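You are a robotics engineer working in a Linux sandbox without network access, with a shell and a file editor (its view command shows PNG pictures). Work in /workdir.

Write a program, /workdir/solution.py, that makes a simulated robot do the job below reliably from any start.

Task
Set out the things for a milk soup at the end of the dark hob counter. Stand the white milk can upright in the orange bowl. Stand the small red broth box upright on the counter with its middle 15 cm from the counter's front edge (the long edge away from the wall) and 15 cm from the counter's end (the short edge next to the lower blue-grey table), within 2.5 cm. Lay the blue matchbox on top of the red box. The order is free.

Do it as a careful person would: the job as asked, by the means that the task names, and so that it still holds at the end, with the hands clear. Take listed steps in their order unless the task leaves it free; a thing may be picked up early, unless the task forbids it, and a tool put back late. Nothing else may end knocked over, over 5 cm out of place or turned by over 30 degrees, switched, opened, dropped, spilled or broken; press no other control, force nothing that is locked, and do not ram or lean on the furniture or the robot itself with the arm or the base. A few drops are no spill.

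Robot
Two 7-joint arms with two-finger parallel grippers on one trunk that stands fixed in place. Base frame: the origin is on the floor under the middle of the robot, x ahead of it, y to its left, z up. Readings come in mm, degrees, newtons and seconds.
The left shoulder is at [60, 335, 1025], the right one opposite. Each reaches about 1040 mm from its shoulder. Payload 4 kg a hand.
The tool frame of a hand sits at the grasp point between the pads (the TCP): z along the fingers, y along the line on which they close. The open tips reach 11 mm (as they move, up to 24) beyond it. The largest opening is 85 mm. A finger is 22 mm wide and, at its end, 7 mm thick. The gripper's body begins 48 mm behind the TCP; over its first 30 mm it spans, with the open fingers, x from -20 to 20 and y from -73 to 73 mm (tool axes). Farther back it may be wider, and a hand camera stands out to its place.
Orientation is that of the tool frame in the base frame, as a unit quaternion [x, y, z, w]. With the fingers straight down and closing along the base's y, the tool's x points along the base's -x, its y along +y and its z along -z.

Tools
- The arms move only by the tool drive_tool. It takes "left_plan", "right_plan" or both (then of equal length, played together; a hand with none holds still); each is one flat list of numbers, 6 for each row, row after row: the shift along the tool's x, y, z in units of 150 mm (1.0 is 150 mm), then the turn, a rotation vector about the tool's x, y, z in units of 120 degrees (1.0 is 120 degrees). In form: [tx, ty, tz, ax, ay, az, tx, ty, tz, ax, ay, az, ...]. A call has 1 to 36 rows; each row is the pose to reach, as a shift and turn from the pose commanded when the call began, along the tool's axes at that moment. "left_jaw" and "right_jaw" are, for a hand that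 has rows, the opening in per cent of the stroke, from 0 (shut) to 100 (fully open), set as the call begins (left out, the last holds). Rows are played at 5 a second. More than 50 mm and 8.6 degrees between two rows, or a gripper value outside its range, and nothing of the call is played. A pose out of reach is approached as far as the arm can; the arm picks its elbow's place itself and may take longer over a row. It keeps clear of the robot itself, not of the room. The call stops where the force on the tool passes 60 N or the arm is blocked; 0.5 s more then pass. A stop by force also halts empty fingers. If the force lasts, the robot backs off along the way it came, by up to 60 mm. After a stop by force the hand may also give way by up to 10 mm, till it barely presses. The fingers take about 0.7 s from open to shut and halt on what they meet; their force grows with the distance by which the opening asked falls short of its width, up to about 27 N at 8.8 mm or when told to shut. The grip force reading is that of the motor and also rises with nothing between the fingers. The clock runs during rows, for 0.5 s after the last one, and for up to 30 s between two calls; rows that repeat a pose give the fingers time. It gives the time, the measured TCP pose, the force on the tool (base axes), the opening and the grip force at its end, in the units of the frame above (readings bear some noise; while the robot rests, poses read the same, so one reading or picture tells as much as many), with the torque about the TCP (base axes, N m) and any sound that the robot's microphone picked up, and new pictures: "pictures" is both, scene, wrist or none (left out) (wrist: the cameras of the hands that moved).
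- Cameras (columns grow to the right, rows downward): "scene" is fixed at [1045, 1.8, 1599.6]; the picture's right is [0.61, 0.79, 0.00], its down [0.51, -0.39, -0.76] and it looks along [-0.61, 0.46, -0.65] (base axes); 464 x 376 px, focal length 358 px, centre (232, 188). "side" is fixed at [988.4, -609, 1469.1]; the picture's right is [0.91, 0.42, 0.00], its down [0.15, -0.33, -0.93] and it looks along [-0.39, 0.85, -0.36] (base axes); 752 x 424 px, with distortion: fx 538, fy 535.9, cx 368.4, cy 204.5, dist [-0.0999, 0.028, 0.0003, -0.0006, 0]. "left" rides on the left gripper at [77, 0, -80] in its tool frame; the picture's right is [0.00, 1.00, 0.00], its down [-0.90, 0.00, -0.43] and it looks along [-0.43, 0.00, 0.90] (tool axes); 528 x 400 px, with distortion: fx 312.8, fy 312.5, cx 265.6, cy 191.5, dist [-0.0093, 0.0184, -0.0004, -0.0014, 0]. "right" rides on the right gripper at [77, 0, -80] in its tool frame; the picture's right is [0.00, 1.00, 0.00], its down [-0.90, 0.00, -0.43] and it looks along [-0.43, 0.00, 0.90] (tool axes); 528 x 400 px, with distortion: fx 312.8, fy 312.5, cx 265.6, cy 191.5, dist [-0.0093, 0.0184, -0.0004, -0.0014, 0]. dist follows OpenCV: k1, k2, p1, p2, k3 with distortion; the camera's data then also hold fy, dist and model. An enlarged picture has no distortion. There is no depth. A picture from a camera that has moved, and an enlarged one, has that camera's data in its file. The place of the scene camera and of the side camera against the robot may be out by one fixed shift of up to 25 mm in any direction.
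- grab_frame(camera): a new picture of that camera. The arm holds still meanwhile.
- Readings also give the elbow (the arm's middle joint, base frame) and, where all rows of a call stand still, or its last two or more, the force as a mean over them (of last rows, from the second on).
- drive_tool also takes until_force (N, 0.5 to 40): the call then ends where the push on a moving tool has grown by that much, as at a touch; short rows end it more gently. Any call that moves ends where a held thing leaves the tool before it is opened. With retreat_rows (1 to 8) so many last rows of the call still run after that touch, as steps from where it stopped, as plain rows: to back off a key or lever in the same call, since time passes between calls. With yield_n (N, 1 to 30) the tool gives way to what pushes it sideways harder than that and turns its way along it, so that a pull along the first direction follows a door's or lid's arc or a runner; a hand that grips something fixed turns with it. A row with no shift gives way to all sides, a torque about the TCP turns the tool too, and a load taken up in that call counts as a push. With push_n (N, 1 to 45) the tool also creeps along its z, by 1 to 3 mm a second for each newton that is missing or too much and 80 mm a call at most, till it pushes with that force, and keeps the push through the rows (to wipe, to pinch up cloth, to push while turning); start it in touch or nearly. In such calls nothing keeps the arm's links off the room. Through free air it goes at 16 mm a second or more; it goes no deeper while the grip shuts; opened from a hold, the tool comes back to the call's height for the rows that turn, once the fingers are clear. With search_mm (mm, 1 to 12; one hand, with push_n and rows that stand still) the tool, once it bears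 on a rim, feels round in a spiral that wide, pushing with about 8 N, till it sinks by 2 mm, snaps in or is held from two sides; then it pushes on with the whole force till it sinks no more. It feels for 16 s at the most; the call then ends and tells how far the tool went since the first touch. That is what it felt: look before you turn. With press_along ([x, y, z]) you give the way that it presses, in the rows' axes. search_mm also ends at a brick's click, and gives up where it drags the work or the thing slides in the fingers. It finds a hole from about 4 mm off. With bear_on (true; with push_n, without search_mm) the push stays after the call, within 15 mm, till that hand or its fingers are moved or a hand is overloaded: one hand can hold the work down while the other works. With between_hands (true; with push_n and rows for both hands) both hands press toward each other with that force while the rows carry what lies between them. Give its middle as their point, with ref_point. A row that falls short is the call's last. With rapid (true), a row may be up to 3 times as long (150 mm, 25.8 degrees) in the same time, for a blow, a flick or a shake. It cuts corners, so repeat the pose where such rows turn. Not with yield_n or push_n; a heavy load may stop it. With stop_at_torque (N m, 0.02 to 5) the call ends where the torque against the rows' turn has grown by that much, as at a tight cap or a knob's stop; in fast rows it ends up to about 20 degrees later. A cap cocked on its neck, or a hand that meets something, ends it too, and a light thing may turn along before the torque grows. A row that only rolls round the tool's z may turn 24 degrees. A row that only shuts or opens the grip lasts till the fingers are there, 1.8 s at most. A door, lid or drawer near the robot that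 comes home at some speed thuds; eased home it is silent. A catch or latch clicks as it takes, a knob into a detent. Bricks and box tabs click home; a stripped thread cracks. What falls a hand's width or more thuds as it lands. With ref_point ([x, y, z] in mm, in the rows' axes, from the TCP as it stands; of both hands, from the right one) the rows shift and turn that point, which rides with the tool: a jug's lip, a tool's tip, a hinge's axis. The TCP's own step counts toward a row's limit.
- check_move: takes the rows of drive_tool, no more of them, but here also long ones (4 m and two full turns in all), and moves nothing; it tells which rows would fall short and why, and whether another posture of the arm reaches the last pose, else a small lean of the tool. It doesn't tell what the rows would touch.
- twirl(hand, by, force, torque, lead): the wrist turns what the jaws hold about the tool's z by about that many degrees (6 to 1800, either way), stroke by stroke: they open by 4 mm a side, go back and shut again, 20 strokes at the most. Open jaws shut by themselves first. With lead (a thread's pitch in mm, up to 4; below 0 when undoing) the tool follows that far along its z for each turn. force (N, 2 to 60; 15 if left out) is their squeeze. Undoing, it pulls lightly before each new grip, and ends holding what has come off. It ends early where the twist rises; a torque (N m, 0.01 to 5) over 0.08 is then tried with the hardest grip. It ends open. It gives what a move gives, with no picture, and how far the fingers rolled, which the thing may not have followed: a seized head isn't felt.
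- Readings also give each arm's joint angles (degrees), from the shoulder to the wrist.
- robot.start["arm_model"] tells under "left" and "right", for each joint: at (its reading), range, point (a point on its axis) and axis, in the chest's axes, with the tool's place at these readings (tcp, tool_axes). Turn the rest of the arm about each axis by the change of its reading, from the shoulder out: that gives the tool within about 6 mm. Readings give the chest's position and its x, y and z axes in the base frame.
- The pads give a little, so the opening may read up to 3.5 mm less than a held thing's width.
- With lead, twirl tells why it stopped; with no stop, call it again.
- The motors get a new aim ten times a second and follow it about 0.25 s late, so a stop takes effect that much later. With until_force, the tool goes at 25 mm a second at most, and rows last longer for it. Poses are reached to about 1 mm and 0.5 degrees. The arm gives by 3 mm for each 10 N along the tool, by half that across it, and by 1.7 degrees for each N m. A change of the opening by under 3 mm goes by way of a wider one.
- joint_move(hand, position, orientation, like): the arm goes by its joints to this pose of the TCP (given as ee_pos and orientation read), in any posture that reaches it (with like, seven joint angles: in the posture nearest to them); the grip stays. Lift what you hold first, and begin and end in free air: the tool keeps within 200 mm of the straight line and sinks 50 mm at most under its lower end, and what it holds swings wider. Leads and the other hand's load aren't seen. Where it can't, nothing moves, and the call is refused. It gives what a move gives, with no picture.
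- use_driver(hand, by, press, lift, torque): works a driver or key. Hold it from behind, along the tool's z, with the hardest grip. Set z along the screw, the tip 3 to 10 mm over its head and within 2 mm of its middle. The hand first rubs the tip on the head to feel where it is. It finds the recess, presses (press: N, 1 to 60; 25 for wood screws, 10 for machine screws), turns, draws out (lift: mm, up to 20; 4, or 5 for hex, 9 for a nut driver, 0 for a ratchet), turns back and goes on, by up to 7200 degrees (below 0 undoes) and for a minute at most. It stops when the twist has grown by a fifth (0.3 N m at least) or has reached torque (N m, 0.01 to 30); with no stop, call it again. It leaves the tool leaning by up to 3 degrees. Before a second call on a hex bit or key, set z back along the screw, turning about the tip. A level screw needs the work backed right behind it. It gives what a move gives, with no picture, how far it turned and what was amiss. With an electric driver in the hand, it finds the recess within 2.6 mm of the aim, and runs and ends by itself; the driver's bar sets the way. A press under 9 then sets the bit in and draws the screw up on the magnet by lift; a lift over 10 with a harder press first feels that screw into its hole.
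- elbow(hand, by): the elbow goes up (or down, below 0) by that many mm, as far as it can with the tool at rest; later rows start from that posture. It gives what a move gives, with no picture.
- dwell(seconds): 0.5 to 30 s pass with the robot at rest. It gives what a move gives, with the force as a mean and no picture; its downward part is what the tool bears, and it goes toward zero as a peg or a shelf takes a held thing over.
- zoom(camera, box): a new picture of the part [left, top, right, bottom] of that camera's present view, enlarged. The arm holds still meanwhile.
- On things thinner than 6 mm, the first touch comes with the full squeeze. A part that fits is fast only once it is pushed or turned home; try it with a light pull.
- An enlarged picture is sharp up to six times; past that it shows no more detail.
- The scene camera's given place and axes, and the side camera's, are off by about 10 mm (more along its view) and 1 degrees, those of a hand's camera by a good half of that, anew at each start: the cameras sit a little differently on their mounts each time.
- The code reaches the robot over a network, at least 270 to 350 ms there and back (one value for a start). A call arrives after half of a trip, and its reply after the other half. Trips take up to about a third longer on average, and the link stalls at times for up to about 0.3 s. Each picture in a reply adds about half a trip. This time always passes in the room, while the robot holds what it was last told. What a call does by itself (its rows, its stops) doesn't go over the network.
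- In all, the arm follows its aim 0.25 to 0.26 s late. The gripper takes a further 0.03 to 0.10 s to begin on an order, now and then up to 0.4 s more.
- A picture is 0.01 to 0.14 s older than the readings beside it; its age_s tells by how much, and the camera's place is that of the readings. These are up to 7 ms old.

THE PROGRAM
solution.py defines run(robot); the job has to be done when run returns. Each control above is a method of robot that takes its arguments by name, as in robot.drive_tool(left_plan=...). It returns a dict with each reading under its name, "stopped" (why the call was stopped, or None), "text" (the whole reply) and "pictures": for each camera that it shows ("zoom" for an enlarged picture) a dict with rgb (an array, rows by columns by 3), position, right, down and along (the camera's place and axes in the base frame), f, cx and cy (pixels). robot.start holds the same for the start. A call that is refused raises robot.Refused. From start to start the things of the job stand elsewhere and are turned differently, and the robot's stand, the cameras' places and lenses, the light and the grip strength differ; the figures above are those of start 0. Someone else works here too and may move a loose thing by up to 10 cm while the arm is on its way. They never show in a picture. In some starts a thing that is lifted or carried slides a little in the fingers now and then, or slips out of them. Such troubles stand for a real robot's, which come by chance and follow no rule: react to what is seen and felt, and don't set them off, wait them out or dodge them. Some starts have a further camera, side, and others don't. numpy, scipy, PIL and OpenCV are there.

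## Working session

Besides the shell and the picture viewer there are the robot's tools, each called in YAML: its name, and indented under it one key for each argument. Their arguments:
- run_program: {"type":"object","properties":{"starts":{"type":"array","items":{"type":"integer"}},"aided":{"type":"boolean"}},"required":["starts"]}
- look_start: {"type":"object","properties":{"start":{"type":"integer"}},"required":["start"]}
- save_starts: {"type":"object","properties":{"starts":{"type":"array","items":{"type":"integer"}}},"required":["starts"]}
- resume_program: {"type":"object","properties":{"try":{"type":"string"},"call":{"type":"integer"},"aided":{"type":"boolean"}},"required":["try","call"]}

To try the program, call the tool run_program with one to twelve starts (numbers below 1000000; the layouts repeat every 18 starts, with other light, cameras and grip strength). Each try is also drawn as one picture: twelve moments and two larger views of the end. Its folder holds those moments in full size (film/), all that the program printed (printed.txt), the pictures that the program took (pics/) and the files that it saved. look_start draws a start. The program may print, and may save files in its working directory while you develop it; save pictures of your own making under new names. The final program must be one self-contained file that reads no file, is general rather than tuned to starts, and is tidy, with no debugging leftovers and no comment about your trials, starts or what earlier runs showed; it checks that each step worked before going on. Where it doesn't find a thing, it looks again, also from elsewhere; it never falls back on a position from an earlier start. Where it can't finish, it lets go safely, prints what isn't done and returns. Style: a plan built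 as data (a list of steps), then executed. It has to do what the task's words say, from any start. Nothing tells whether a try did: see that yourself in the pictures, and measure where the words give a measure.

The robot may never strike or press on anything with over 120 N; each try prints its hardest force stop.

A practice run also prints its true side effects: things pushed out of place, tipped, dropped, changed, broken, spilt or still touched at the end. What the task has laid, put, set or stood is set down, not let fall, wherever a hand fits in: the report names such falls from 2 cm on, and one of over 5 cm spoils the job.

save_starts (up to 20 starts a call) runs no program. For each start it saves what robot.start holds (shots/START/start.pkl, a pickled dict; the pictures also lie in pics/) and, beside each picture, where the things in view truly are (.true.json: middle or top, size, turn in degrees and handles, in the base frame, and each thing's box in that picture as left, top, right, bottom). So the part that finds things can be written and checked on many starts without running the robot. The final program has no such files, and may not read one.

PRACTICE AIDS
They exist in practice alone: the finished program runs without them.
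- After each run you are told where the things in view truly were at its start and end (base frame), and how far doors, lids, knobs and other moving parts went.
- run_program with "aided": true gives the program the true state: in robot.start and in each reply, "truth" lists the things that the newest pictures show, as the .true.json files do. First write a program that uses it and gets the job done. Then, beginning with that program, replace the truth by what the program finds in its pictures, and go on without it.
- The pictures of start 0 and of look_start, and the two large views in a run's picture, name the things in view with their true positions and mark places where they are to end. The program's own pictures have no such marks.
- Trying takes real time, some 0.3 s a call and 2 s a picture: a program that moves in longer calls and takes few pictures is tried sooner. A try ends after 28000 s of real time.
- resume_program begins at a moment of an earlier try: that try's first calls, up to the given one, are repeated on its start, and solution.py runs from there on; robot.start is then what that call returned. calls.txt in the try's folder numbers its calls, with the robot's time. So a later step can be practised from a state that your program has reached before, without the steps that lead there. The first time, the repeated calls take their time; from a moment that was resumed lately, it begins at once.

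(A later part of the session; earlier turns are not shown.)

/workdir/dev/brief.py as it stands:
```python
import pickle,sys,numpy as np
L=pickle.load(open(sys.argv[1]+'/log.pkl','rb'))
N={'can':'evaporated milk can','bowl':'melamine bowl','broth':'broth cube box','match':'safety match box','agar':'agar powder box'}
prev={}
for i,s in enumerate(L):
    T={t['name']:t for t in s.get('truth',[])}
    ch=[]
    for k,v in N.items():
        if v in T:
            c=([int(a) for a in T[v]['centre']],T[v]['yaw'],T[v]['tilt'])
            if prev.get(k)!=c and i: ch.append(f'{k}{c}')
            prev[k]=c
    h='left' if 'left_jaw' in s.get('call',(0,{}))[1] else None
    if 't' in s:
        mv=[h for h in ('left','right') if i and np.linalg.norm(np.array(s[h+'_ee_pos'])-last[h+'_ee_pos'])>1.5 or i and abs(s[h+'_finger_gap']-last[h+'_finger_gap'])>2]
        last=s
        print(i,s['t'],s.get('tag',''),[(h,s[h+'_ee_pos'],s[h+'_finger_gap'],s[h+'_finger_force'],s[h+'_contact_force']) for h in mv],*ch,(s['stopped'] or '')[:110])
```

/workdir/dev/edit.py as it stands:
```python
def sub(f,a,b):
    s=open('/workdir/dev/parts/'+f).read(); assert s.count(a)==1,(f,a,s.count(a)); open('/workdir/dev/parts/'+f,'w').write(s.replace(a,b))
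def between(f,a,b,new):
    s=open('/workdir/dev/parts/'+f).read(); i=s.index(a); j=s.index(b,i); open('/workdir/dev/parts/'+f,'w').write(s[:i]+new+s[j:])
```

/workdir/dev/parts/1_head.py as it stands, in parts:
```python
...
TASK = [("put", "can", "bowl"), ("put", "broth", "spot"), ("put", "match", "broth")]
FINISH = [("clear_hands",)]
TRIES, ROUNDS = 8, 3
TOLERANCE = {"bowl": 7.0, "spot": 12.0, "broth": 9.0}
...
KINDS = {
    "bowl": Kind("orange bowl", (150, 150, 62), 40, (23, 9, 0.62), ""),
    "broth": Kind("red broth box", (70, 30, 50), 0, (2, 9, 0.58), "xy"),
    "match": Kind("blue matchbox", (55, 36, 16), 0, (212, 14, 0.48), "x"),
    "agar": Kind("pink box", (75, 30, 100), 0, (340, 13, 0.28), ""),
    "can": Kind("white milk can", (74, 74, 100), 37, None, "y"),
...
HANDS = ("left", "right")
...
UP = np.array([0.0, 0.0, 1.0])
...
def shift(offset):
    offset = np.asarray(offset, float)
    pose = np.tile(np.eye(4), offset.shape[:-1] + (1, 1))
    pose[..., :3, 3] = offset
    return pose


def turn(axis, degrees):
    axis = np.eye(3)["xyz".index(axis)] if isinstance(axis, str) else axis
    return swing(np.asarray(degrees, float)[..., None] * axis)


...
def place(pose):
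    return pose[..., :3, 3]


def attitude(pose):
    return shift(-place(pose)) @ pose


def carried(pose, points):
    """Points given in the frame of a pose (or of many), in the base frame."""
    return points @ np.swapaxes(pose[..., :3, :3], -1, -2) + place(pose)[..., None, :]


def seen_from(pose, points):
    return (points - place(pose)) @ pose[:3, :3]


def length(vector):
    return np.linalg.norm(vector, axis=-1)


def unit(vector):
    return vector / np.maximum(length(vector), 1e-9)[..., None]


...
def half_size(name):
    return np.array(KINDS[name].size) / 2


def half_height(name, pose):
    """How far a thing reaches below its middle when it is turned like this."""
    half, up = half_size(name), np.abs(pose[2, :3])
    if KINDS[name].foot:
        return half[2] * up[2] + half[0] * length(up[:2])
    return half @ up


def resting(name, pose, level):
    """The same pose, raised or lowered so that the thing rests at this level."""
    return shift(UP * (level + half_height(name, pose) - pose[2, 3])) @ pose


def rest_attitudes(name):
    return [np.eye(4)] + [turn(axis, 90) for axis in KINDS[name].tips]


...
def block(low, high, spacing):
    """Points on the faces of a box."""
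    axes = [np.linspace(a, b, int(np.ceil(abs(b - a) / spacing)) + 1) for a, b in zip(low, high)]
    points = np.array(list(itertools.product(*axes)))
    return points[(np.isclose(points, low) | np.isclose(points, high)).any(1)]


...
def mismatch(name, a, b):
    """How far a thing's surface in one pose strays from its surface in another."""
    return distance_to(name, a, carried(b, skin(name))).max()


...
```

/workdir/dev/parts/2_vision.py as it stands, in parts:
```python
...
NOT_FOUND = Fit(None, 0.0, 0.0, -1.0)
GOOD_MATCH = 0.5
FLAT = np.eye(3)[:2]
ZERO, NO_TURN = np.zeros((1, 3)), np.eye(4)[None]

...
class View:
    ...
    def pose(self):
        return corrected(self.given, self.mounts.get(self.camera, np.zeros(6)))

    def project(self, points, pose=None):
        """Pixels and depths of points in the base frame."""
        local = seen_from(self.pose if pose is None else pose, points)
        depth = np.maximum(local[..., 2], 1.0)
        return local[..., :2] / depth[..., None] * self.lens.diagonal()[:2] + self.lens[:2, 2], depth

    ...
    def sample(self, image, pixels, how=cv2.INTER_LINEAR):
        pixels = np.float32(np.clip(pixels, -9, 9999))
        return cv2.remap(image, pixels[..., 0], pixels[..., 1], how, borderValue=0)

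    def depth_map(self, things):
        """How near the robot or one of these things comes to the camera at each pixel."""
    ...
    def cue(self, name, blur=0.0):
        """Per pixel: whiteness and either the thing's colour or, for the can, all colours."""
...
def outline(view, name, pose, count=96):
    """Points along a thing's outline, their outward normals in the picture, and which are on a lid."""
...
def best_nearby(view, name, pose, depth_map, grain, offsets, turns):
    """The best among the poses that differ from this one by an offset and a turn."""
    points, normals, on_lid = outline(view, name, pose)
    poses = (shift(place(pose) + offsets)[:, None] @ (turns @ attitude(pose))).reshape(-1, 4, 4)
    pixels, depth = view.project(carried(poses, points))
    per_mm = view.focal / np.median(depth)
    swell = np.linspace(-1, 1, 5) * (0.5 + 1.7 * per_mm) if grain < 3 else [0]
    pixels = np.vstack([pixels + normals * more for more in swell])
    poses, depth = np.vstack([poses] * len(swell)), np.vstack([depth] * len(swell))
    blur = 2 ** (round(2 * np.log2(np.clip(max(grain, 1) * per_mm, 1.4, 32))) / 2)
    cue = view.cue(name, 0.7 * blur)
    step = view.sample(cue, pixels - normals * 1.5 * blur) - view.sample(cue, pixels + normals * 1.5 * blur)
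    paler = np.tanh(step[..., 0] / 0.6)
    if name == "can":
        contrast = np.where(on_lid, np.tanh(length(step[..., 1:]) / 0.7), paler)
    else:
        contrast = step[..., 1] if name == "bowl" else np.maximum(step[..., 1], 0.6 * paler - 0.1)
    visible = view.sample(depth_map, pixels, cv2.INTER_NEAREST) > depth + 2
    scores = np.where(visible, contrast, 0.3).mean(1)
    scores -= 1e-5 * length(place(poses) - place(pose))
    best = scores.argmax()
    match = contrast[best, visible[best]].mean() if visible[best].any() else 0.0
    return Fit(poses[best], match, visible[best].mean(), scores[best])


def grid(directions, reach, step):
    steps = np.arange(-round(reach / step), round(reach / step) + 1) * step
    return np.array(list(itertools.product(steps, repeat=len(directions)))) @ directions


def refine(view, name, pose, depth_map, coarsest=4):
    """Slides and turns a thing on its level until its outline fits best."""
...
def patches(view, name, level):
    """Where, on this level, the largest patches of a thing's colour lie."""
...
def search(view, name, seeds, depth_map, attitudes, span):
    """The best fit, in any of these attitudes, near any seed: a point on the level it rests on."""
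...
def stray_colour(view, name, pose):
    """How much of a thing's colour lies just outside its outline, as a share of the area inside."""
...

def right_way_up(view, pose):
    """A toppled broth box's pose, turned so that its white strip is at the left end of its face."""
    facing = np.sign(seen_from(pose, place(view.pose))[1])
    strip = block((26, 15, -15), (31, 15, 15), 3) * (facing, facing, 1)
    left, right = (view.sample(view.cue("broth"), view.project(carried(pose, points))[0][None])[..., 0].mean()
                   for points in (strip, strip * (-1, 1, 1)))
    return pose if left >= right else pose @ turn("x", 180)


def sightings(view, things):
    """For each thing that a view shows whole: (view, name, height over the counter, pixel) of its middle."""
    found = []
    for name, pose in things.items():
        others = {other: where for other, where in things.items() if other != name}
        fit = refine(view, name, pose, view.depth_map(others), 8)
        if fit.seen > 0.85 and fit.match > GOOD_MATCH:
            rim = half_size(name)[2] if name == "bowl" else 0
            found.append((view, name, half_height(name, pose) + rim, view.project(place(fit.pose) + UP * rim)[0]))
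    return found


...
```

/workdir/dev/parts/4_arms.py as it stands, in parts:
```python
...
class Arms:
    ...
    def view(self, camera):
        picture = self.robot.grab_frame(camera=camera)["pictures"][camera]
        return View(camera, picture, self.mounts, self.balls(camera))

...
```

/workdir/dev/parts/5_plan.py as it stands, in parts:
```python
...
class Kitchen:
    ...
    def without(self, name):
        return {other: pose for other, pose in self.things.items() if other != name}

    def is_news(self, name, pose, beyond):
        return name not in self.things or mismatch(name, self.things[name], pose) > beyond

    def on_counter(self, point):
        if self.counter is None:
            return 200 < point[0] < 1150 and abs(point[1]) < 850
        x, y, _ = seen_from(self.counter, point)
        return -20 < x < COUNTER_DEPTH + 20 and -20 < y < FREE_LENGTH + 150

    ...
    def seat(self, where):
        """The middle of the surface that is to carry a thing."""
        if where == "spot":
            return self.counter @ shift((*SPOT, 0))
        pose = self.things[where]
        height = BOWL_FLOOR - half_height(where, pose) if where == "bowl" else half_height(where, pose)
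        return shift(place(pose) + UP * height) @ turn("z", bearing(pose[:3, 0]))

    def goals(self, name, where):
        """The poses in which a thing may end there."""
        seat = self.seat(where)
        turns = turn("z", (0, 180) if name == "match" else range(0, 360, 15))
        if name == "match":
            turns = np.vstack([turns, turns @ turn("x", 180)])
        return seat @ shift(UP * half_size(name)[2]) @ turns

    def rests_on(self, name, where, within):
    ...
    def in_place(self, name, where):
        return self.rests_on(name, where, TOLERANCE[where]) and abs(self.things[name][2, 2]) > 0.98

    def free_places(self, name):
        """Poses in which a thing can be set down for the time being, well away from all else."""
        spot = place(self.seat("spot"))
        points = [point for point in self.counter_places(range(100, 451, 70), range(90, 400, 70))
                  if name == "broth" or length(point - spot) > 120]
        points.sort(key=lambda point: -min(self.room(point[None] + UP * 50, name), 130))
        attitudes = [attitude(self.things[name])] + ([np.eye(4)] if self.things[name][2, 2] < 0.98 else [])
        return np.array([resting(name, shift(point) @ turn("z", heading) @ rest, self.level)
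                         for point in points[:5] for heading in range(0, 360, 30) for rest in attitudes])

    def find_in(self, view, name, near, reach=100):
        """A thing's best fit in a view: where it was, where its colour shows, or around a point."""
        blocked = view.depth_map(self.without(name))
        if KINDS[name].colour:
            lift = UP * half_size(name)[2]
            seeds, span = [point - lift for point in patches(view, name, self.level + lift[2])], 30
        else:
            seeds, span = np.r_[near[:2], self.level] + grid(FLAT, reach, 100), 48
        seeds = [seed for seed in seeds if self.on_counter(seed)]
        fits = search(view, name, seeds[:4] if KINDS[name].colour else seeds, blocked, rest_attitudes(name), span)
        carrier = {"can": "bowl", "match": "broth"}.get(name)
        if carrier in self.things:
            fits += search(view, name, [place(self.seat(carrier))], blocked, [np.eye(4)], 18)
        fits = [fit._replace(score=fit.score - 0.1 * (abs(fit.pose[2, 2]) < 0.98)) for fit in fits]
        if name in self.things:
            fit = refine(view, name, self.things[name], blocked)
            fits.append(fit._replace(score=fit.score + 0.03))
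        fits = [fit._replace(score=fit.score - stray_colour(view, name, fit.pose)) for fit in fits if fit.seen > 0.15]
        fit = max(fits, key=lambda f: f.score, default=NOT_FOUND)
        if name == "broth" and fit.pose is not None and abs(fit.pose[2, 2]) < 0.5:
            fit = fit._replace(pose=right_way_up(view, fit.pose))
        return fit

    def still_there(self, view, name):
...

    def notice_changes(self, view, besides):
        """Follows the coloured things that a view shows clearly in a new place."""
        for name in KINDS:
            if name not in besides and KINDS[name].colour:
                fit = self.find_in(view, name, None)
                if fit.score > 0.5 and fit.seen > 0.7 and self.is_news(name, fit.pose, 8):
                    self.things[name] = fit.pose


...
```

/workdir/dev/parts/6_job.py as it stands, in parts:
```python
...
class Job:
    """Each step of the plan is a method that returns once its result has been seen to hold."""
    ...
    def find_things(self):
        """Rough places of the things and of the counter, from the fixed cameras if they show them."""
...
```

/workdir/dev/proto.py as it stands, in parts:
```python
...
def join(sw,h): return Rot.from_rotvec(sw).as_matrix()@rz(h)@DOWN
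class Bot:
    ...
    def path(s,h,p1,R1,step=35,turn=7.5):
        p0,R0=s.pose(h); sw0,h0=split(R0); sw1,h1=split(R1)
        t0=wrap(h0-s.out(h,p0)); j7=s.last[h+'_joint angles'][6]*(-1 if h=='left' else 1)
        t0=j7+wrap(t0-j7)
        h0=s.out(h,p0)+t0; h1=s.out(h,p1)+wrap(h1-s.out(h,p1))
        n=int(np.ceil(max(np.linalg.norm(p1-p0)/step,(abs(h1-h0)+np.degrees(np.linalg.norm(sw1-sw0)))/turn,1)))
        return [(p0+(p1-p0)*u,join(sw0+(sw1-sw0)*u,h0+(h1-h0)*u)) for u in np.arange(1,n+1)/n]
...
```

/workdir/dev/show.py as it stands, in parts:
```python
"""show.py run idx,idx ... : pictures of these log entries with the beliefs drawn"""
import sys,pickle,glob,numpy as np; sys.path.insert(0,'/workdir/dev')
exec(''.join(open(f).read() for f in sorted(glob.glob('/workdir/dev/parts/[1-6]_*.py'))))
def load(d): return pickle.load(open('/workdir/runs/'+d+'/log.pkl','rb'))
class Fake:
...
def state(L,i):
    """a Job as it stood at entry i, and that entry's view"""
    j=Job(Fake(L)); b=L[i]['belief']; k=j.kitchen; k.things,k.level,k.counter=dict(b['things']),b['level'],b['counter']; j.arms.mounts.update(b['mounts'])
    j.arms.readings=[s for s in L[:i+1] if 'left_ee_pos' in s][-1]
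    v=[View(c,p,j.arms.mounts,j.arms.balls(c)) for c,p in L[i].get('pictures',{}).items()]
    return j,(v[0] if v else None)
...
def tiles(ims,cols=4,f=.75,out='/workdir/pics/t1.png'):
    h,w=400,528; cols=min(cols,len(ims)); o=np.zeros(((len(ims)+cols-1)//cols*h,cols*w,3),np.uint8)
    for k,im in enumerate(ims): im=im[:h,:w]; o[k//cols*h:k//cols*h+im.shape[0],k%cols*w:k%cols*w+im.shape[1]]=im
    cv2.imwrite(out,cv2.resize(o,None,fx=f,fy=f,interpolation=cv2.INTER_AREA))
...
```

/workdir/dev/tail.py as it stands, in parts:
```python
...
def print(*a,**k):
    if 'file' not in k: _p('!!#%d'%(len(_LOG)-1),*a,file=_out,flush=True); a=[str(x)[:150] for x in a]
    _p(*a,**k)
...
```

View /workdir/pics/t1.png

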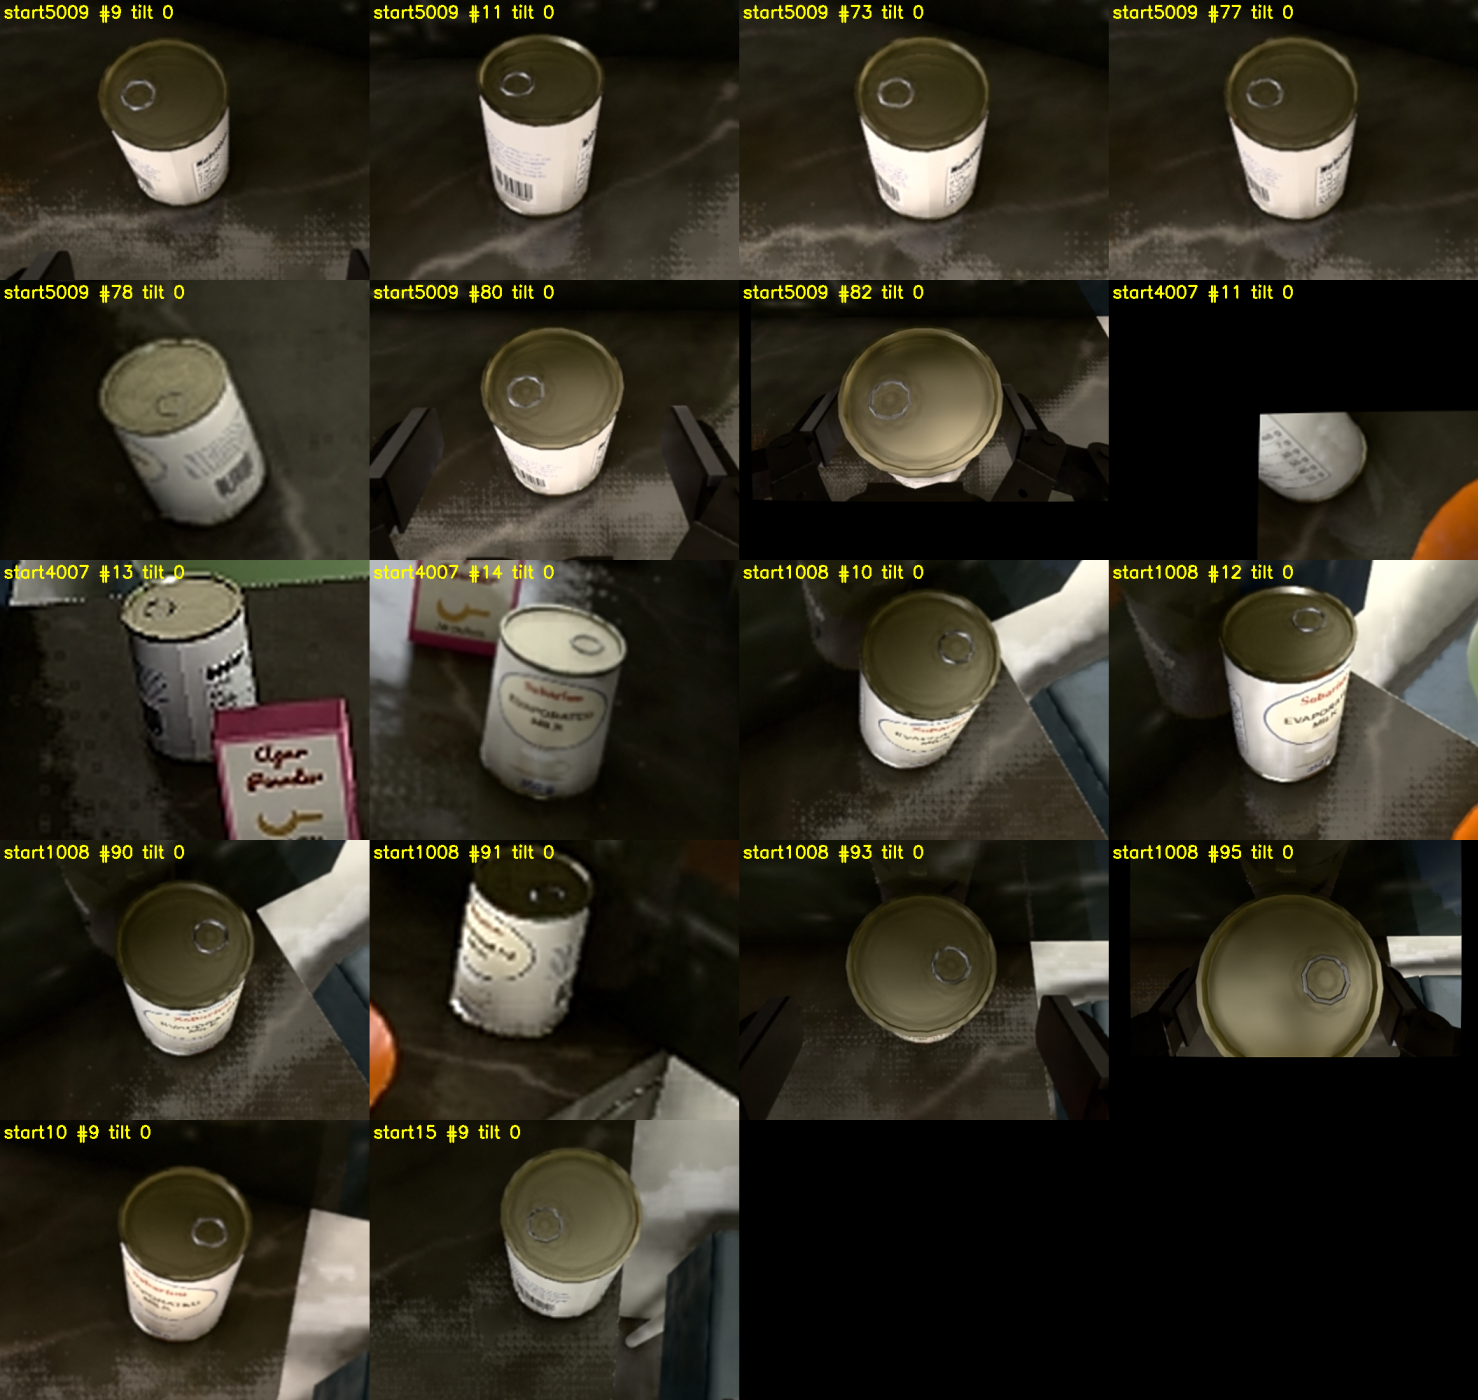

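View /workdir/pics/t2.png

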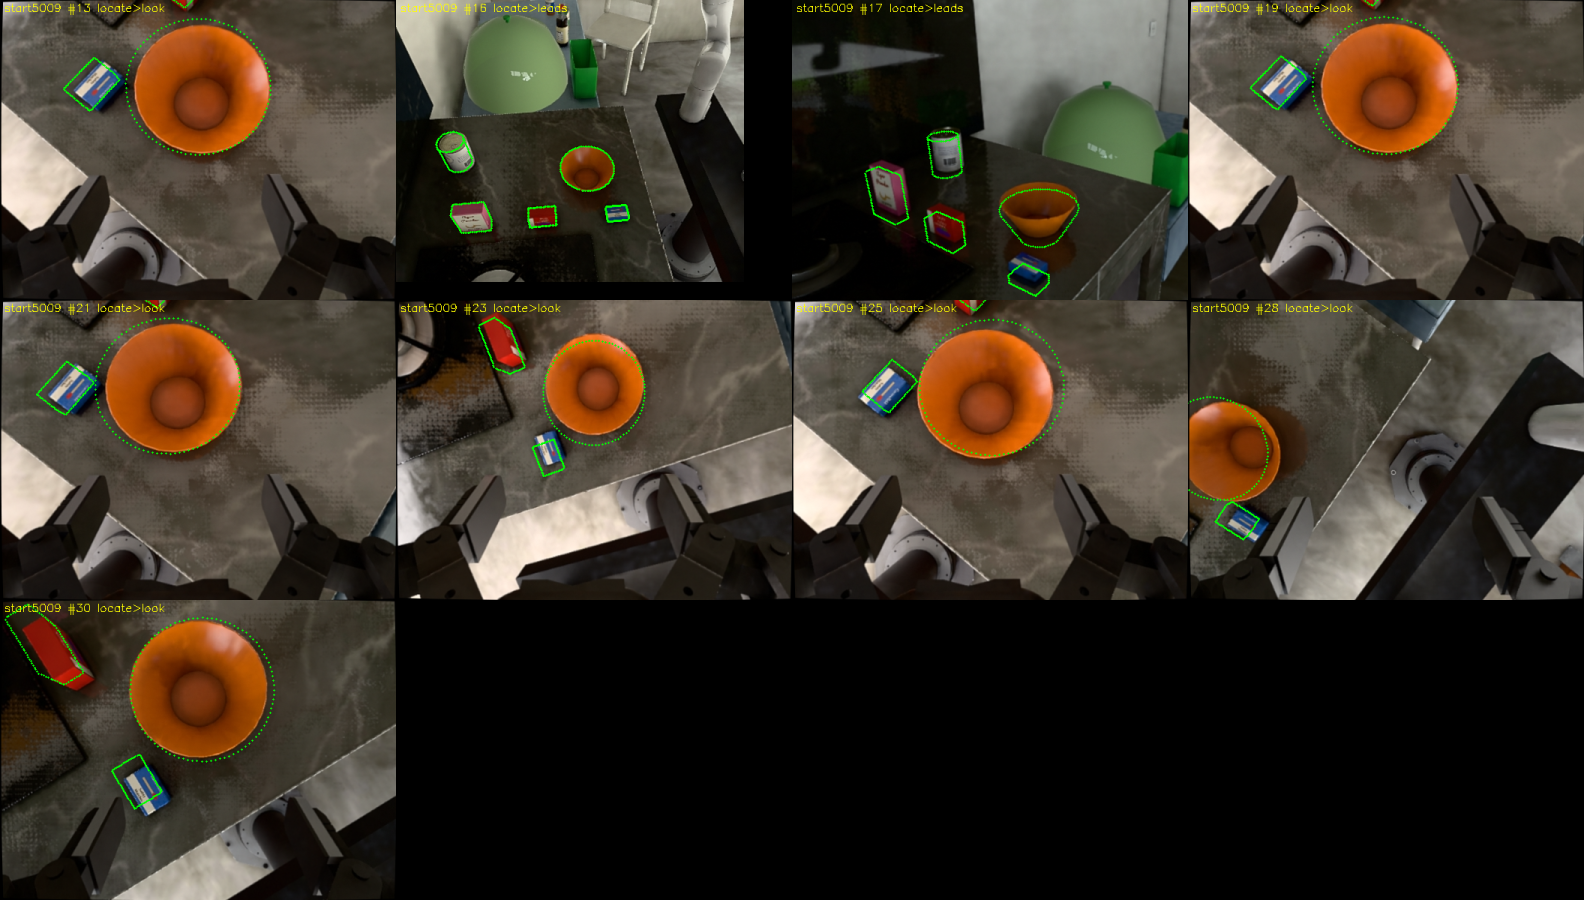

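```bash
cd /workdir && python dev/brief.py runs/011_start5009 | awk '$1>=120 && $1<=138' | cut -c1-220;  python dev/brief.py runs/011_start1001 | awk '$1>=133 && $1<=146' | cut -c1-220
python - <<'E'
import sys; sys.path.insert(0,'/workdir/dev')
from edit import *
sub('2_vision.py','''    swell = np.linspace(-1, 1, 5) * (0.5 + 1.7 * per_mm) if grain < 3 else [0]
''','''    slack = 1.7 if view.camera in view.mounts else max(1.7, half_size(name)[0] * MOUNT_DOUBT / np.median(depth))
    swell = np.linspace(-1, 1, 2 * int(slack / 1.5) + 3) * (0.5 + slack * per_mm) if grain < 3 else [0]
''')
sub('2_vision.py','GOOD_MATCH = 0.5\n','GOOD_MATCH = 0.5\nMOUNT_DOUBT = 22.0  # how far along its view a camera may sit from its given place\n')
between('2_vision.py','def right_way_up(view, pose):','def sightings(','''def right_way_up(view, name, pose, known, depth_map):
    """Of a pose and its upside-down twin, the one that agrees with the thing's print, else with its past."""
    eye = unit(seen_from(pose, place(view.pose)))

    def cues(points):
        pixels, depth = view.project(carried(pose, points)[None])
        shown = view.sample(depth_map, pixels, cv2.INTER_NEAREST) > depth
        return view.sample(view.cue(name), pixels)[shown] if shown.mean() > 0.7 else None

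    evidence = pose[:3, 2] @ known[:3, 2]
    if name == "match":  # the top bears a label, the underside is plain blue
        face = cues(block((-22, -14, 8), (22, 14, 8), 2) * np.sign(eye[2]))
        if face is not None and abs(eye[2]) > 0.35:
            evidence = (np.mean(face[:, 1] < 0.4) - 0.2) * eye[2]
    elif abs(pose[2, 2]) > 0.5:
        evidence = pose[2, 2]
    elif name == "broth":  # each broad face has a white strip at its left end
        strip = block((26, 15, -15), (31, 15, 15), 3) * (np.sign(eye[1]), np.sign(eye[1]), 1)
        left, right = cues(strip), cues(strip * (-1, 1, 1))
        if left is not None and right is not None and abs(eye[1]) > 0.2:
            evidence = left[:, 0].mean() - right[:, 0].mean()
    else:  # a toppled can points away from where it stood
        evidence += pose[:3, 2] @ (place(pose) - place(known)) / 100
    return pose if evidence >= 0 else pose @ turn("x", 180)


''')
sub('5_plan.py','''        if name == "broth" and fit.pose is not None and abs(fit.pose[2, 2]) < 0.5:
            fit = fit._replace(pose=right_way_up(view, fit.pose))
        return fit
''','''        if fit is not NOT_FOUND:
            fit = fit._replace(pose=right_way_up(view, name, fit.pose, self.things.get(name, fit.pose), blocked))
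        return fit
''')
sub('5_plan.py','''        return name not in self.things or mismatch(name, self.things[name], pose) > beyond
''','''        known = self.things.get(name)
        return known is None or mismatch(name, known, pose) > beyond or known[:3, 2] @ pose[:3, 2] < 0
''')
sub('5_plan.py','''        seat = self.seat(where)
        turns = turn("z", (0, 180) if name == "match" else range(0, 360, 15))
        if name == "match":
            turns = np.vstack([turns, turns @ turn("x", 180)])
        return seat @ shift(UP * half_size(name)[2]) @ turns
''','''        turns = turn("z", (0, 180) if name == "match" else range(0, 360, 15))
        return self.seat(where) @ shift(UP * half_size(name)[2]) @ turns
''')
sub('5_plan.py','and abs(self.things[name][2, 2]) > 0.98','and self.things[name][2, 2] > 0.98')
sub('5_plan.py','''        attitudes = [attitude(self.things[name])] + ([np.eye(4)] if self.things[name][2, 2] < 0.98 else [])
''','''        rise = self.things[name][2, 2]
        if rise < -0.5:  # what lies upside down is turned over in two halves
            attitudes = turn("x", (90, -90))
        else:
            attitudes = [attitude(self.things[name])] + [np.eye(4)] * int(rise < 0.98)
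''')
E
cat > /tmp/f.py <<'E'
import sys; sys.path.insert(0,'/workdir/dev')
from show import *
np.set_printoptions(precision=1,suppress=True,linewidth=200)
N={'can':'evaporated milk can','bowl':'melamine bowl','broth':'broth cube box','match':'safety match box','agar':'agar powder box'}
def go(d,name,I):
    L=load(d)
    for i in I:
        if i>=len(L) or not L[i].get('pictures') or 'locate' not in L[i]['stack'] : continue
        j,v=state(L,i); T=[t for r in L[:i+1] for t in r.get('truth') or [] if t['name']==N[name]][-1]
        f=j.kitchen.find_in(v,name,np.array(T['centre']))
        if f.pose is not None and f.match>.3: print(d,i,v.camera,name,place(f.pose)-T['centre'],'z',f.pose[:3,2],T['tilt'],'m %.2f s %.2f'%(f.match,f.seen))
go('011_start5009','bowl',range(12,31))
go('011_start4007','match',range(110,156))
go('011_start1001','match',range(140,186))
go('011_start1001','broth',range(105,113))
go('011_start2003','broth',range(92,100))
go('011_start3005','broth',range(92,113))
E
python /tmp/f.py
```

```text
120 384.6  [('right', [479.6, 152.7, 1014.6], 73.3, 0.0, [0.0, 0.3, 0.1])] 
122 390.9  [('right', [478.4, 161.6, 929.5], 73.3, 0.1, [0.0, -0.9, -0.6])] 
124 394.4  [('right', [478.4, 161.6, 929.8], 53.9, 42.2, [0.3, -0.3, 0.5])] match([478, 165, 908], -179.0, 0) 
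125 396.9  [('right', [479.2, 161.2, 952.5], 53.9, 41.6, [0.4, 0.0, 0.9])] match([479, 164, 931], -179.0, 0) 
127 403.6  [('right', [531.2, -98.0, 1010.2], 53.9, 42.5, [-0.4, 0.0, -0.5])] match([534, -97, 989], 121.0, 0) 
130 409.6  [('right', [496.5, -212.8, 1075.7], 53.9, 42.4, [-0.1, 0.0, -0.4])] match([500, -201, 1058], 162.0, 25) 
132 414.6  [('right', [529.1, -99.3, 1010.0], 53.9, 42.2, [0.6, -0.2, -0.7])] match([532, -98, 988], 121.0, 0) 
135 419.0  [('right', [530.0, -99.5, 990.9], 53.9, 42.3, [0.5, -0.3, 0.6])] match([532, -98, 969], 121.0, 1) 
136 422.3  [('right', [530.2, -99.2, 979.7], 53.9, 42.2, [-0.2, 0.5, 0.7])] match([533, -98, 958], 121.0, 0) stopped in row 13 (right hand): the force on the tool changed by as much as was asked; the commanded pose now 
137 424.6  [('right', [530.2, -99.2, 979.7], 73.5, 0.1, [0.0, 0.6, -0.6])] 
138 427.6  [('right', [522.4, -103.7, 1064.8], 73.5, 0.1, [0.6, -0.3, 0.1])] 
133 436.2  [('right', [398.7, 9.9, 1019.5], 54.6, 0.1, [-0.3, -0.4, 0.3])] 
135 442.6  [('right', [394.4, 6.9, 934.1], 54.6, 0.1, [-0.8, -0.2, 0.3])] 
137 446.2  [('right', [394.4, 6.9, 934.2], 35.3, 42.2, [0.8, -0.5, 0.4])] match([397, 6, 908], 160.0, 0) 
138 448.6  [('right', [396.1, 6.2, 953.9], 35.1, 42.0, [-0.9, -0.6, -0.2])] match([399, 5, 928], 160.0, 0) 
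140 452.4  [('right', [469.5, -126.5, 1015.7], 0.0, 33.6, [0.5, -1.8, -0.4])] broth([483, -153, 925], 0.0, 0) match([469, -119, 908], -180.0, 0) stopped in row 13 (right hand): the held thing left the tool; the commanded
141 455.1  [('right', [469.3, -126.1, 1059.6], 0.0, 33.6, [0.1, -0.8, -0.4])] 
142 459.6  [('right', [409.5, -579.9, 1159.5], 0.0, 34.0, [-0.2, 0.3, 0.1])] 
143 465.3  [('left', [403.8, -57.9, 1073.7], 85.4, 0.0, [0.1, 0.2, 0.5])] 
145 469.2  [('left', [385.6, -26.2, 1058.2], 85.4, 0.1, [-0.9, -0.6, -0.3])] 
011_start5009 13 right bowl [-3.2  8.5  0. ] z [0. 0. 1.] 0 m 0.71 s 1.00
011_start5009 16 scene bowl [-4.2 13.7  0. ] z [0. 0. 1.] 0 m 0.86 s 1.00
011_start5009 17 side bowl [ 15.8 -11.    0. ] z [0. 0. 1.] 0 m 0.76 s 1.00
011_start5009 19 right bowl [-3.2  8.5  0. ] z [0. 0. 1.] 0 m 0.71 s 1.00
011_start5009 21 right bowl [-1.9  7.   0. ] z [0. 0. 1.] 0 m 0.71 s 1.00
011_start5009 23 right bowl [7.1 7.7 0. ] z [0. 0. 1.] 0 m 0.79 s 1.00
011_start5009 25 right bowl [-2.4  8.2  0. ] z [0. 0. 1.] 0 m 0.70 s 1.00
011_start5009 28 left bowl [-11.4  -0.5   0. ] z [0. 0. 1.] 0 m 0.77 s 0.65
011_start5009 30 left bowl [-8.7  2.2  0. ] z [0. 0. 1.] 0 m 0.81 s 1.00
011_start4007 119 left match [-0.1  0.4 -0.1] z [0.9 0.5 0. ] 90 m 0.75 s 1.00
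011_start4007 121 left match [ 0.1  0.4 -0.1] z [0.9 0.5 0. ] 90 m 0.76 s 1.00
011_start4007 123 left match [ 0.1 -0.4 -0.1] z [0.9 0.5 0. ] 90 m 0.84 s 1.00
011_start4007 142 left match [ 0.  -1.2 -0.1] z [ 0. -0. -1.] 180 m 0.91 s 0.71
011_start4007 144 left match [-0.5 -1.  -0.1] z [ 0. -0. -1.] 180 m 0.91 s 0.72
011_start4007 146 left match [ -7.3  -2.5 -50.1] z [0. 0. 1.] 180 m 0.72 s 0.17
011_start4007 148 left match [-2.2  0.8 -0.1] z [0. 0. 1.] 180 m 0.85 s 0.23
011_start4007 150 left match [-0.2 -1.  -0.1] z [ 0. -0. -1.] 180 m 0.91 s 0.72
011_start4007 152 left match [-0.2 -1.  -0.1] z [ 0. -0. -1.] 180 m 0.91 s 0.71
011_start4007 154 left match [-0.2 -0.8 -0.1] z [ 0. -0. -1.] 180 m 0.91 s 0.72
011_start1001 144 left match [-3.   3.8  0.1] z [-0.  0.  1.] 0 m 0.63 s 1.00
011_start1001 146 left match [ 0.2 -0.5  0.1] z [-0.  0.  1.] 0 m 0.75 s 0.69
011_start1001 163 left match [-1.5  0.5 -0. ] z [0. 0. 1.] 0 m 0.43 s 0.55
011_start1001 165 left match [-3.5  3.8 -0. ] z [0. 0. 1.] 0 m 0.44 s 0.75
011_start1001 167 scene match [14.   3.2 -0. ] z [0. 0. 1.] 0 m 0.50 s 0.66
011_start1001 168 side match [ 4.8 13.5 -0. ] z [ 0. -0. -1.] 0 m 0.43 s 0.52
011_start1001 170 left match [-1.2  1.2 -0. ] z [0. 0. 1.] 0 m 0.58 s 0.53
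011_start1001 174 left match [ 2.  1. -0.] z [0. 0. 1.] 0 m 0.40 s 0.17
011_start1001 176 left match [-1.2  0.2 -0. ] z [0. 0. 1.] 0 m 0.43 s 0.55
011_start1001 178 left match [-1.2  0.8 -0. ] z [0. 0. 1.] 0 m 0.43 s 0.58
011_start1001 180 left match [-1.8  3.  -0. ] z [0. 0. 1.] 0 m 0.43 s 0.78
011_start1001 182 scene match [14.5  3.  -0. ] z [0. 0. 1.] 0 m 0.49 s 0.64
011_start1001 183 side match [ 7.2 15.2 -0. ] z [0. 0. 1.] 0 m 0.42 s 0.55
011_start1001 185 left match [-1.  1. -0.] z [0. 0. 1.] 0 m 0.58 s 0.53
011_start1001 105 right broth [ 0.   0.7 -0. ] z [ 0.9 -0.5  0. ] 90 m 0.54 s 0.57
011_start1001 107 right broth [ 0.4 -0.1 -0. ] z [ 0.9 -0.5  0. ] 90 m 0.68 s 0.78
011_start1001 109 right broth [ 0.4  1.  -0. ] z [-0.9  0.5 -0. ] 90 m 0.78 s 1.00
011_start1001 111 right broth [ 0.9  0.5 -0. ] z [-0.9  0.5 -0. ] 90 m 0.82 s 1.00
011_start2003 96 right broth [-1.9  0.7 -0.1] z [-0.5 -0.9 -0. ] 90 m 0.73 s 1.00
011_start2003 98 right broth [-1.7  0.7 -0.1] z [-0.5 -0.9 -0. ] 90 m 0.74 s 1.00
011_start3005 94 right broth [-0.3 -0.1  0. ] z [ 0.5 -0.9 -0. ] 90 m 0.75 s 1.00
011_start3005 96 right broth [0.2 0.1 0. ] z [ 0.5 -0.9 -0. ] 90 m 0.71 s 1.00
011_start3005 98 right broth [-0.3 -0.4  0. ] z [ 0.5 -0.9 -0. ] 90 m 0.81 s 1.00
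011_start3005 112 right broth [-0.8 -0.2  0. ] z [-0.9  0.5 -0. ] 90 m 0.73 s 1.00
```

```bash
cd /workdir && cat > /tmp/g.py <<'E'
import sys; sys.path.insert(0,'/workdir/dev')
from show import *
L=load('011_start1001'); ims=[]
for i in (163,165,170):
    j,v=state(L,i); k=j.kitchen; f=k.find_in(v,'match',None)
    p=v.project(place(f.pose))[0]; M=np.array([[4,0,264-p[0]*4],[0,4,200-p[1]*4]])
    cue=v.cue('match'); 
    for im in (v.rgb[:,:,::-1],np.uint8(np.dstack([cue[...,1]*255]*3))):
        im=cv2.warpAffine(im,M,(528,400),flags=cv2.INTER_CUBIC)
        px,dep=v.project(carried(f.pose,outline(v,'match',f.pose)[0])); vis=v.sample(v.depth_map(k.without('match')),px[None],cv2.INTER_NEAREST)[0]>dep+2
        for q,s in zip(px@M[:,:2].T+M[:,2],vis): cv2.circle(im,(int(q[0]),int(q[1])),2,(0,255,0) if s else (255,0,255),-1)
        ims.append(im)
tiles(ims[::2]+ims[1::2],3,1)
E
python /tmp/g.py
```

```text
(no output)
```

View /workdir/pics/t1.png

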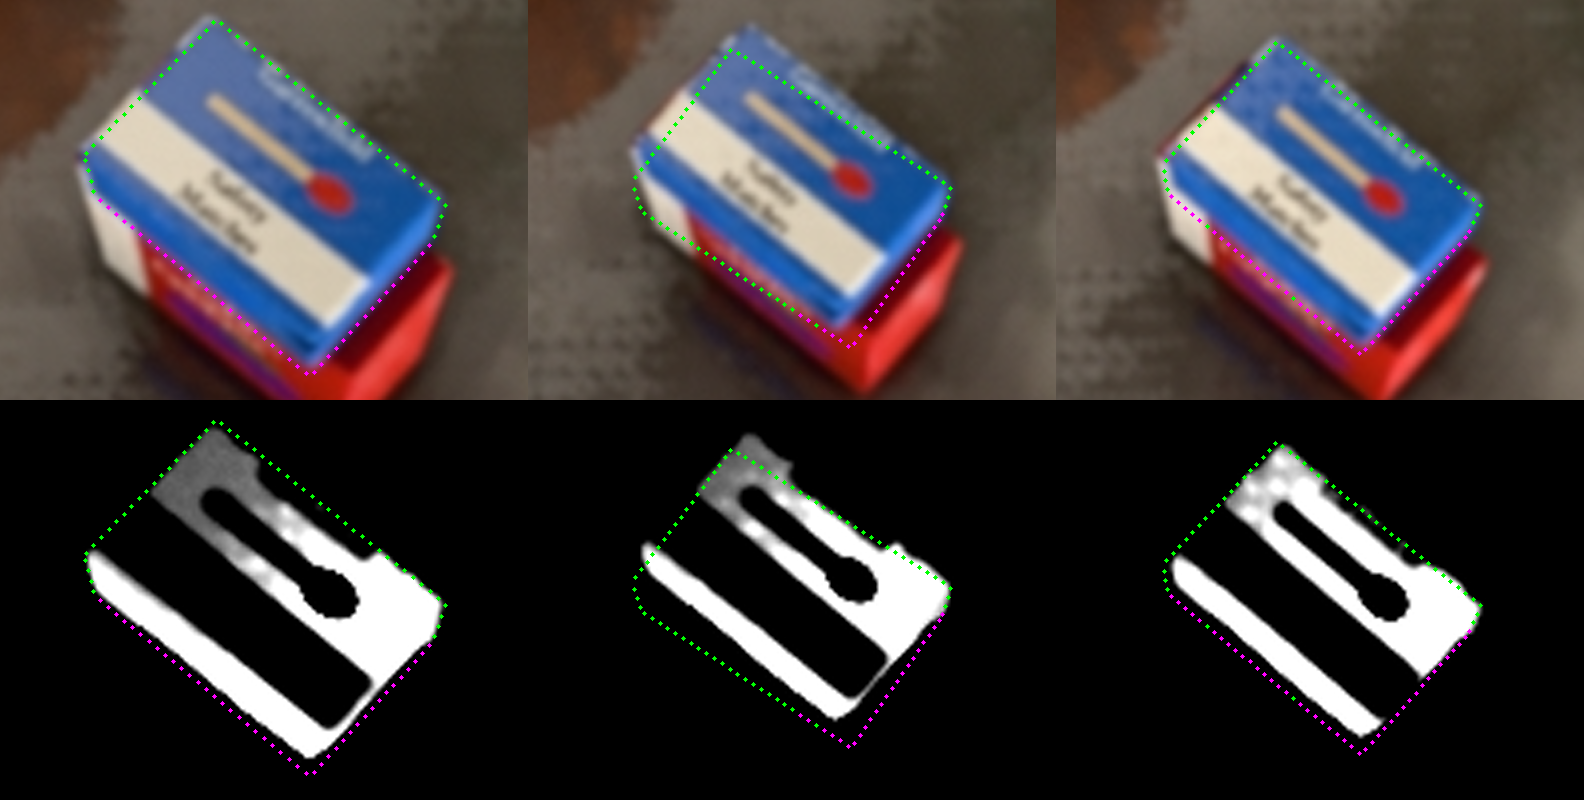

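```bash
cd /workdir && python - <<'E'
import sys; sys.path.insert(0,'/workdir/dev')
from edit import *
between('2_vision.py','def right_way_up(view, name','def sightings(','''def right_way_up(view, name, pose, known, depth_map):
    """Of a pose and its upside-down twin, the one that agrees with the thing's print, else with its past."""
    eye = unit(seen_from(pose, place(view.pose)))

    def blank(points):
        """Which of these points on the thing lack its colour; empty if they are mostly hidden."""
        pixels, depth = view.project(carried(pose, points)[None])
        shown = view.sample(depth_map, pixels, cv2.INTER_NEAREST) > depth
        return view.sample(view.cue(name), pixels)[shown & (shown.mean() > 0.6), 1] < 0.3

    evidence = pose[:3, 2] @ known[:3, 2]
    if name == "match":  # the top bears a label, the underside is plain blue
        face = blank(block((-22, -14, 8), (22, 14, 8), 2) * np.sign(eye[2]))
        if face.size and abs(eye[2]) > 0.35:
            evidence = (face.mean() - 0.15) * eye[2]
    elif abs(pose[2, 2]) > 0.5:
        evidence = pose[2, 2]
    elif name == "broth":  # each broad face has a white strip at its left end
        strip = block((26, 15, -18), (31, 15, 18), 3) * (np.sign(eye[1]), np.sign(eye[1]), 1)
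        votes = np.r_[blank(strip), ~blank(strip * (-1, 1, 1))]
        if votes.size and abs(eye[1]) > 0.2:
            evidence = votes.mean() - 0.5
    else:  # a toppled can points away from where it stood
        evidence += pose[:3, 2] @ (place(pose) - place(known)) / 100
    return pose if evidence >= 0 else pose @ turn("x", 180)


''')
between('5_plan.py','    def find_in(self','    def notice_changes(','''    def cover(self, view, name, level):
        """A view's depth map of all that can hide a thing that rests on this level."""
        return view.depth_map({other: pose for other, pose in self.without(name).items()
                               if pose[2, 3] + half_height(other, pose) > level + 5})

    def find_in(self, view, name, near=None, reach=100):
        """A thing's best fit in a view: where it was, where its colour shows, or around a point."""
        if KINDS[name].colour:
            lift = UP * half_size(name)[2]
            seeds = [point - lift for point in patches(view, name, self.level + lift[2]) if self.on_counter(point)]
            seeds, span = seeds[:4], 30
        else:
            seeds, span = list(filter(self.on_counter, np.r_[near[:2], self.level] + grid(FLAT, reach, 100))), 48
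        fits = search(view, name, seeds, self.cover(view, name, self.level), rest_attitudes(name), span)
        if CARRIERS.get(name) in self.things:
            seat = place(self.seat(CARRIERS[name]))
            fits += search(view, name, [seat], self.cover(view, name, seat[2]), [np.eye(4)], 18)
        fits = [fit._replace(score=fit.score - 0.1 * (abs(fit.pose[2, 2]) < 0.98)) for fit in fits]
        known = self.things.get(name)
        if known is not None:
            fit = refine(view, name, known, self.cover(view, name, underside(name, known)))
            fits.append(fit._replace(score=fit.score + 0.03))
        fits = [fit._replace(score=fit.score - stray_colour(view, name, fit.pose)) for fit in fits if fit.seen > 0.15]
        if not fits:
            return NOT_FOUND
        fit = max(fits, key=lambda f: f.score)
        cover = self.cover(view, name, underside(name, fit.pose))
        return fit._replace(pose=right_way_up(view, name, fit.pose, fit.pose if known is None else known, cover))

    def still_there(self, view, name):
        """False when a view shows that a thing is no longer where it was."""
        known = self.things[name]
        if best_nearby(view, name, known, self.cover(view, name, self.level), 2, ZERO, NO_TURN).seen < 0.3:
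            return True
        fit = self.find_in(view, name, place(known), reach=0)
        return fit.match > 0.35 and length(place(fit.pose) - place(known)) < 12

''')
sub('5_plan.py','self.find_in(view, name, None)','self.find_in(view, name)')
sub('1_head.py','''def resting(name, pose, level):''','''def underside(name, pose):
    return pose[2, 3] - half_height(name, pose)


def resting(name, pose, level):''')
sub('1_head.py','shift(UP * (level + half_height(name, pose) - pose[2, 3])) @ pose','shift(UP * (level - underside(name, pose))) @ pose')
sub('1_head.py','TRIES, ROUNDS','CARRIERS = {name: where for _, name, where in TASK if where != "spot"}\nTRIES, ROUNDS')
E
cat > dev/test_fits.py <<'E'
import sys; sys.path.insert(0,'/workdir/dev')
import show
from show import *
N={'can':'evaporated milk can','bowl':'melamine bowl','broth':'broth cube box','match':'safety match box','agar':'agar powder box'}
name=sys.argv[1]
if len(sys.argv)>3: KINDS[name]=KINDS[name]._replace(colour=eval(sys.argv[3]))
R=[]
for d in sorted(glob.glob('runs/'+sys.argv[2]+'_*')):
    L=load(d[5:]); T=None
    for i,r in enumerate(L):
        cur=[t for t in r.get('truth') or [] if t['name']==N[name]]
        if not (cur and i and r.get('pictures') and 'locate' in r['stack'] and 'put' in r['stack'] or cur and i and r.get('pictures') and r['stack'][-4:-2]==['g','locate']): continue
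        T=cur[0]; j,v=state(L,i)
        if v.camera not in HANDS or not v.mounts: continue
        p,dep=v.project(np.array(T['centre'],float))
        if abs(p[0]-264)>70 or abs(p[1]-130)>60: continue
        f=j.kitchen.find_in(v,name,np.array(T['centre']))
        if f.pose is None: print(d,i,'none'); continue
        e=length(place(f.pose)-T['centre']); flip=abs(f.pose[2,2]-np.cos(np.radians(T['tilt'])))>.5
        R.append((f.match,e))
        if e>4 or f.match<.55 or flip: print(d[5:],i,'err %.1f match %.2f seen %.2f z %.1f tilt %d'%(e,f.match,f.seen,f.pose[2,2],T['tilt']))
R=np.array(R); print(sys.argv[1:],len(R),'match pct',np.percentile(R[:,0],[0,5,25,50]).round(2),'err pct',np.percentile(R[:,1],[50,90,100]).round(1))
E
(python dev/test_fits.py match '01[01]' > /tmp/c1.txt & python dev/test_fits.py match '01[01]' '(212,14,.38)' > /tmp/c2.txt; wait); cat /tmp/c1.txt /tmp/c2.txt
```

```text
010_start4 136 err 2.0 match 0.53 seen 1.00 z 1.0 tilt 0
010_start4 138 err 1.8 match 0.52 seen 1.00 z 1.0 tilt 0
011_start1001 144 err 4.8 match 0.63 seen 1.00 z 1.0 tilt 0
['match', '01[01]'] 108 match pct [0.52 0.6  0.65 0.7 ] err pct [0.9 1.8 4.8]
['match', '01[01]', '(212,14,.38)'] 108 match pct [0.6  0.67 0.72 0.75] err pct [0.9 1.8 4. ]
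```

```bash
cd /workdir && sed -i 's/(212, 14, 0.48)/(212, 14, 0.38)/' dev/parts/1_head.py && (python dev/test_fits.py broth '01[01]' > /tmp/c1.txt & (python dev/test_fits.py can '01[01]'; python dev/test_fits.py bowl '01[01]') > /tmp/c2.txt; wait); cat /tmp/c1.txt /tmp/c2.txt
cat > dev/test_guess.py <<'E'
import sys; sys.path.insert(0,'/workdir/dev')
from show import *
N={'can':'evaporated milk can','bowl':'melamine bowl','broth':'broth cube box','match':'safety match box','agar':'agar powder box'}
for d in sorted(glob.glob('runs/'+sys.argv[1]+'_*')):
    L=load(d[5:]); I=[i for i,r in enumerate(L) if i and r.get('pictures') and 'find_things' in r['stack']]
    T={}
    for r in L[:60]:
        for t in r.get('truth') or []: T.setdefault(t['name'],t)
    j=Job(Fake(L)); V={state(L,i)[1].camera:state(L,i)[1] for i in I}; j.arms.view=V.get; j.find_things()
    print(d[5:].ljust(14),len(V),' '.join('%s %s'%(n,'%3.0f'%length(place(j.kitchen.things[n])-T[N[n]]['centre']) if n in j.kitchen.things and N[n] in T else '---') for n in KINDS),flush=True)
E
(python dev/test_guess.py '00[89]' > /tmp/c1.txt & python dev/test_guess.py '01[01]' > /tmp/c2.txt; wait); cat /tmp/c1.txt /tmp/c2.txt
```

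```text
010_start14 134 err 4.6 match 0.66 seen 0.49 z 1.0 tilt 0
011_start2003 139 err 4.2 match 0.41 seen 0.52 z 1.0 tilt 0
011_start2003 151 err 2.6 match 0.45 seen 0.65 z 1.0 tilt 0
['broth', '01[01]'] 152 match pct [0.41 0.6  0.66 0.76] err pct [1.3 2.8 4.6]
010_start4 95 err 4.4 match 0.88 seen 0.80 z 1.0 tilt 0
['can', '01[01]'] 88 match pct [0.8  0.84 0.88 0.9 ] err pct [1.1 1.7 4.4]
['bowl', '01[01]'] 85 match pct [0.67 0.72 0.77 0.8 ] err pct [1.3 2.1 2.6]
008_start0     2 bowl  30 broth  47 match  45 agar  51 can  35
008_start13    2 bowl  27 broth  25 match  25 agar  27 can  10
008_start2     2 bowl  48 broth  37 match  33 agar  49 can  39
008_start8     2 bowl  51 broth  22 match  53 agar  20 can  42
009_start1     2 bowl   9 broth   4 match   0 agar   9 can 515
009_start3     2 bowl   9 broth   6 match  10 agar   7 can  14
009_start4     2 bowl  32 broth  34 match  39 agar  26 can  22
009_start5     2 bowl  16 broth   9 match  12 agar  12 can  20
009_start6     2 bowl  21 broth  30 match  37 agar  24 can  18
009_start7     2 bowl   6 broth   1 match   5 agar   9 can  43
009_start9     2 bowl  21 broth  25 match  24 agar  36 can  25
010_start10    2 bowl  22 broth  22 match  25 agar  19 can  17
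010_start11    2 bowl  31 broth  30 match  35 agar  24 can  27
010_start12    2 bowl  24 broth  24 match  13 agar  26 can  27
010_start14    2 bowl  24 broth  17 match  18 agar  16 can  24
010_start15    2 bowl  17 broth  21 match  23 agar  20 can  18
010_start16    2 bowl  15 broth  15 match  19 agar  12 can  11
010_start17    2 bowl  28 broth  25 match  25 agar  26 can  23
010_start4     2 bowl  32 broth  34 match  81 agar  26 can  23
011_start1001  2 bowl  24 broth  45 match  33 agar  28 can  23
011_start1008  2 bowl  36 broth  45 match  44 agar  50 can  42
011_start2003  2 bowl  10 broth   9 match  10 agar   8 can  10
011_start2012  2 bowl   6 broth   0 match   1 agar   6 can  13
011_start3005  2 bowl  13 broth  36 match  17 agar  54 can  36
011_start4007  2 bowl  35 broth  28 match  33 agar  29 can   3
011_start5009  2 bowl  14 broth  14 match  15 agar  12 can  33
011_start6006  2 bowl  23 broth  19 match  24 agar  14 can  12
```

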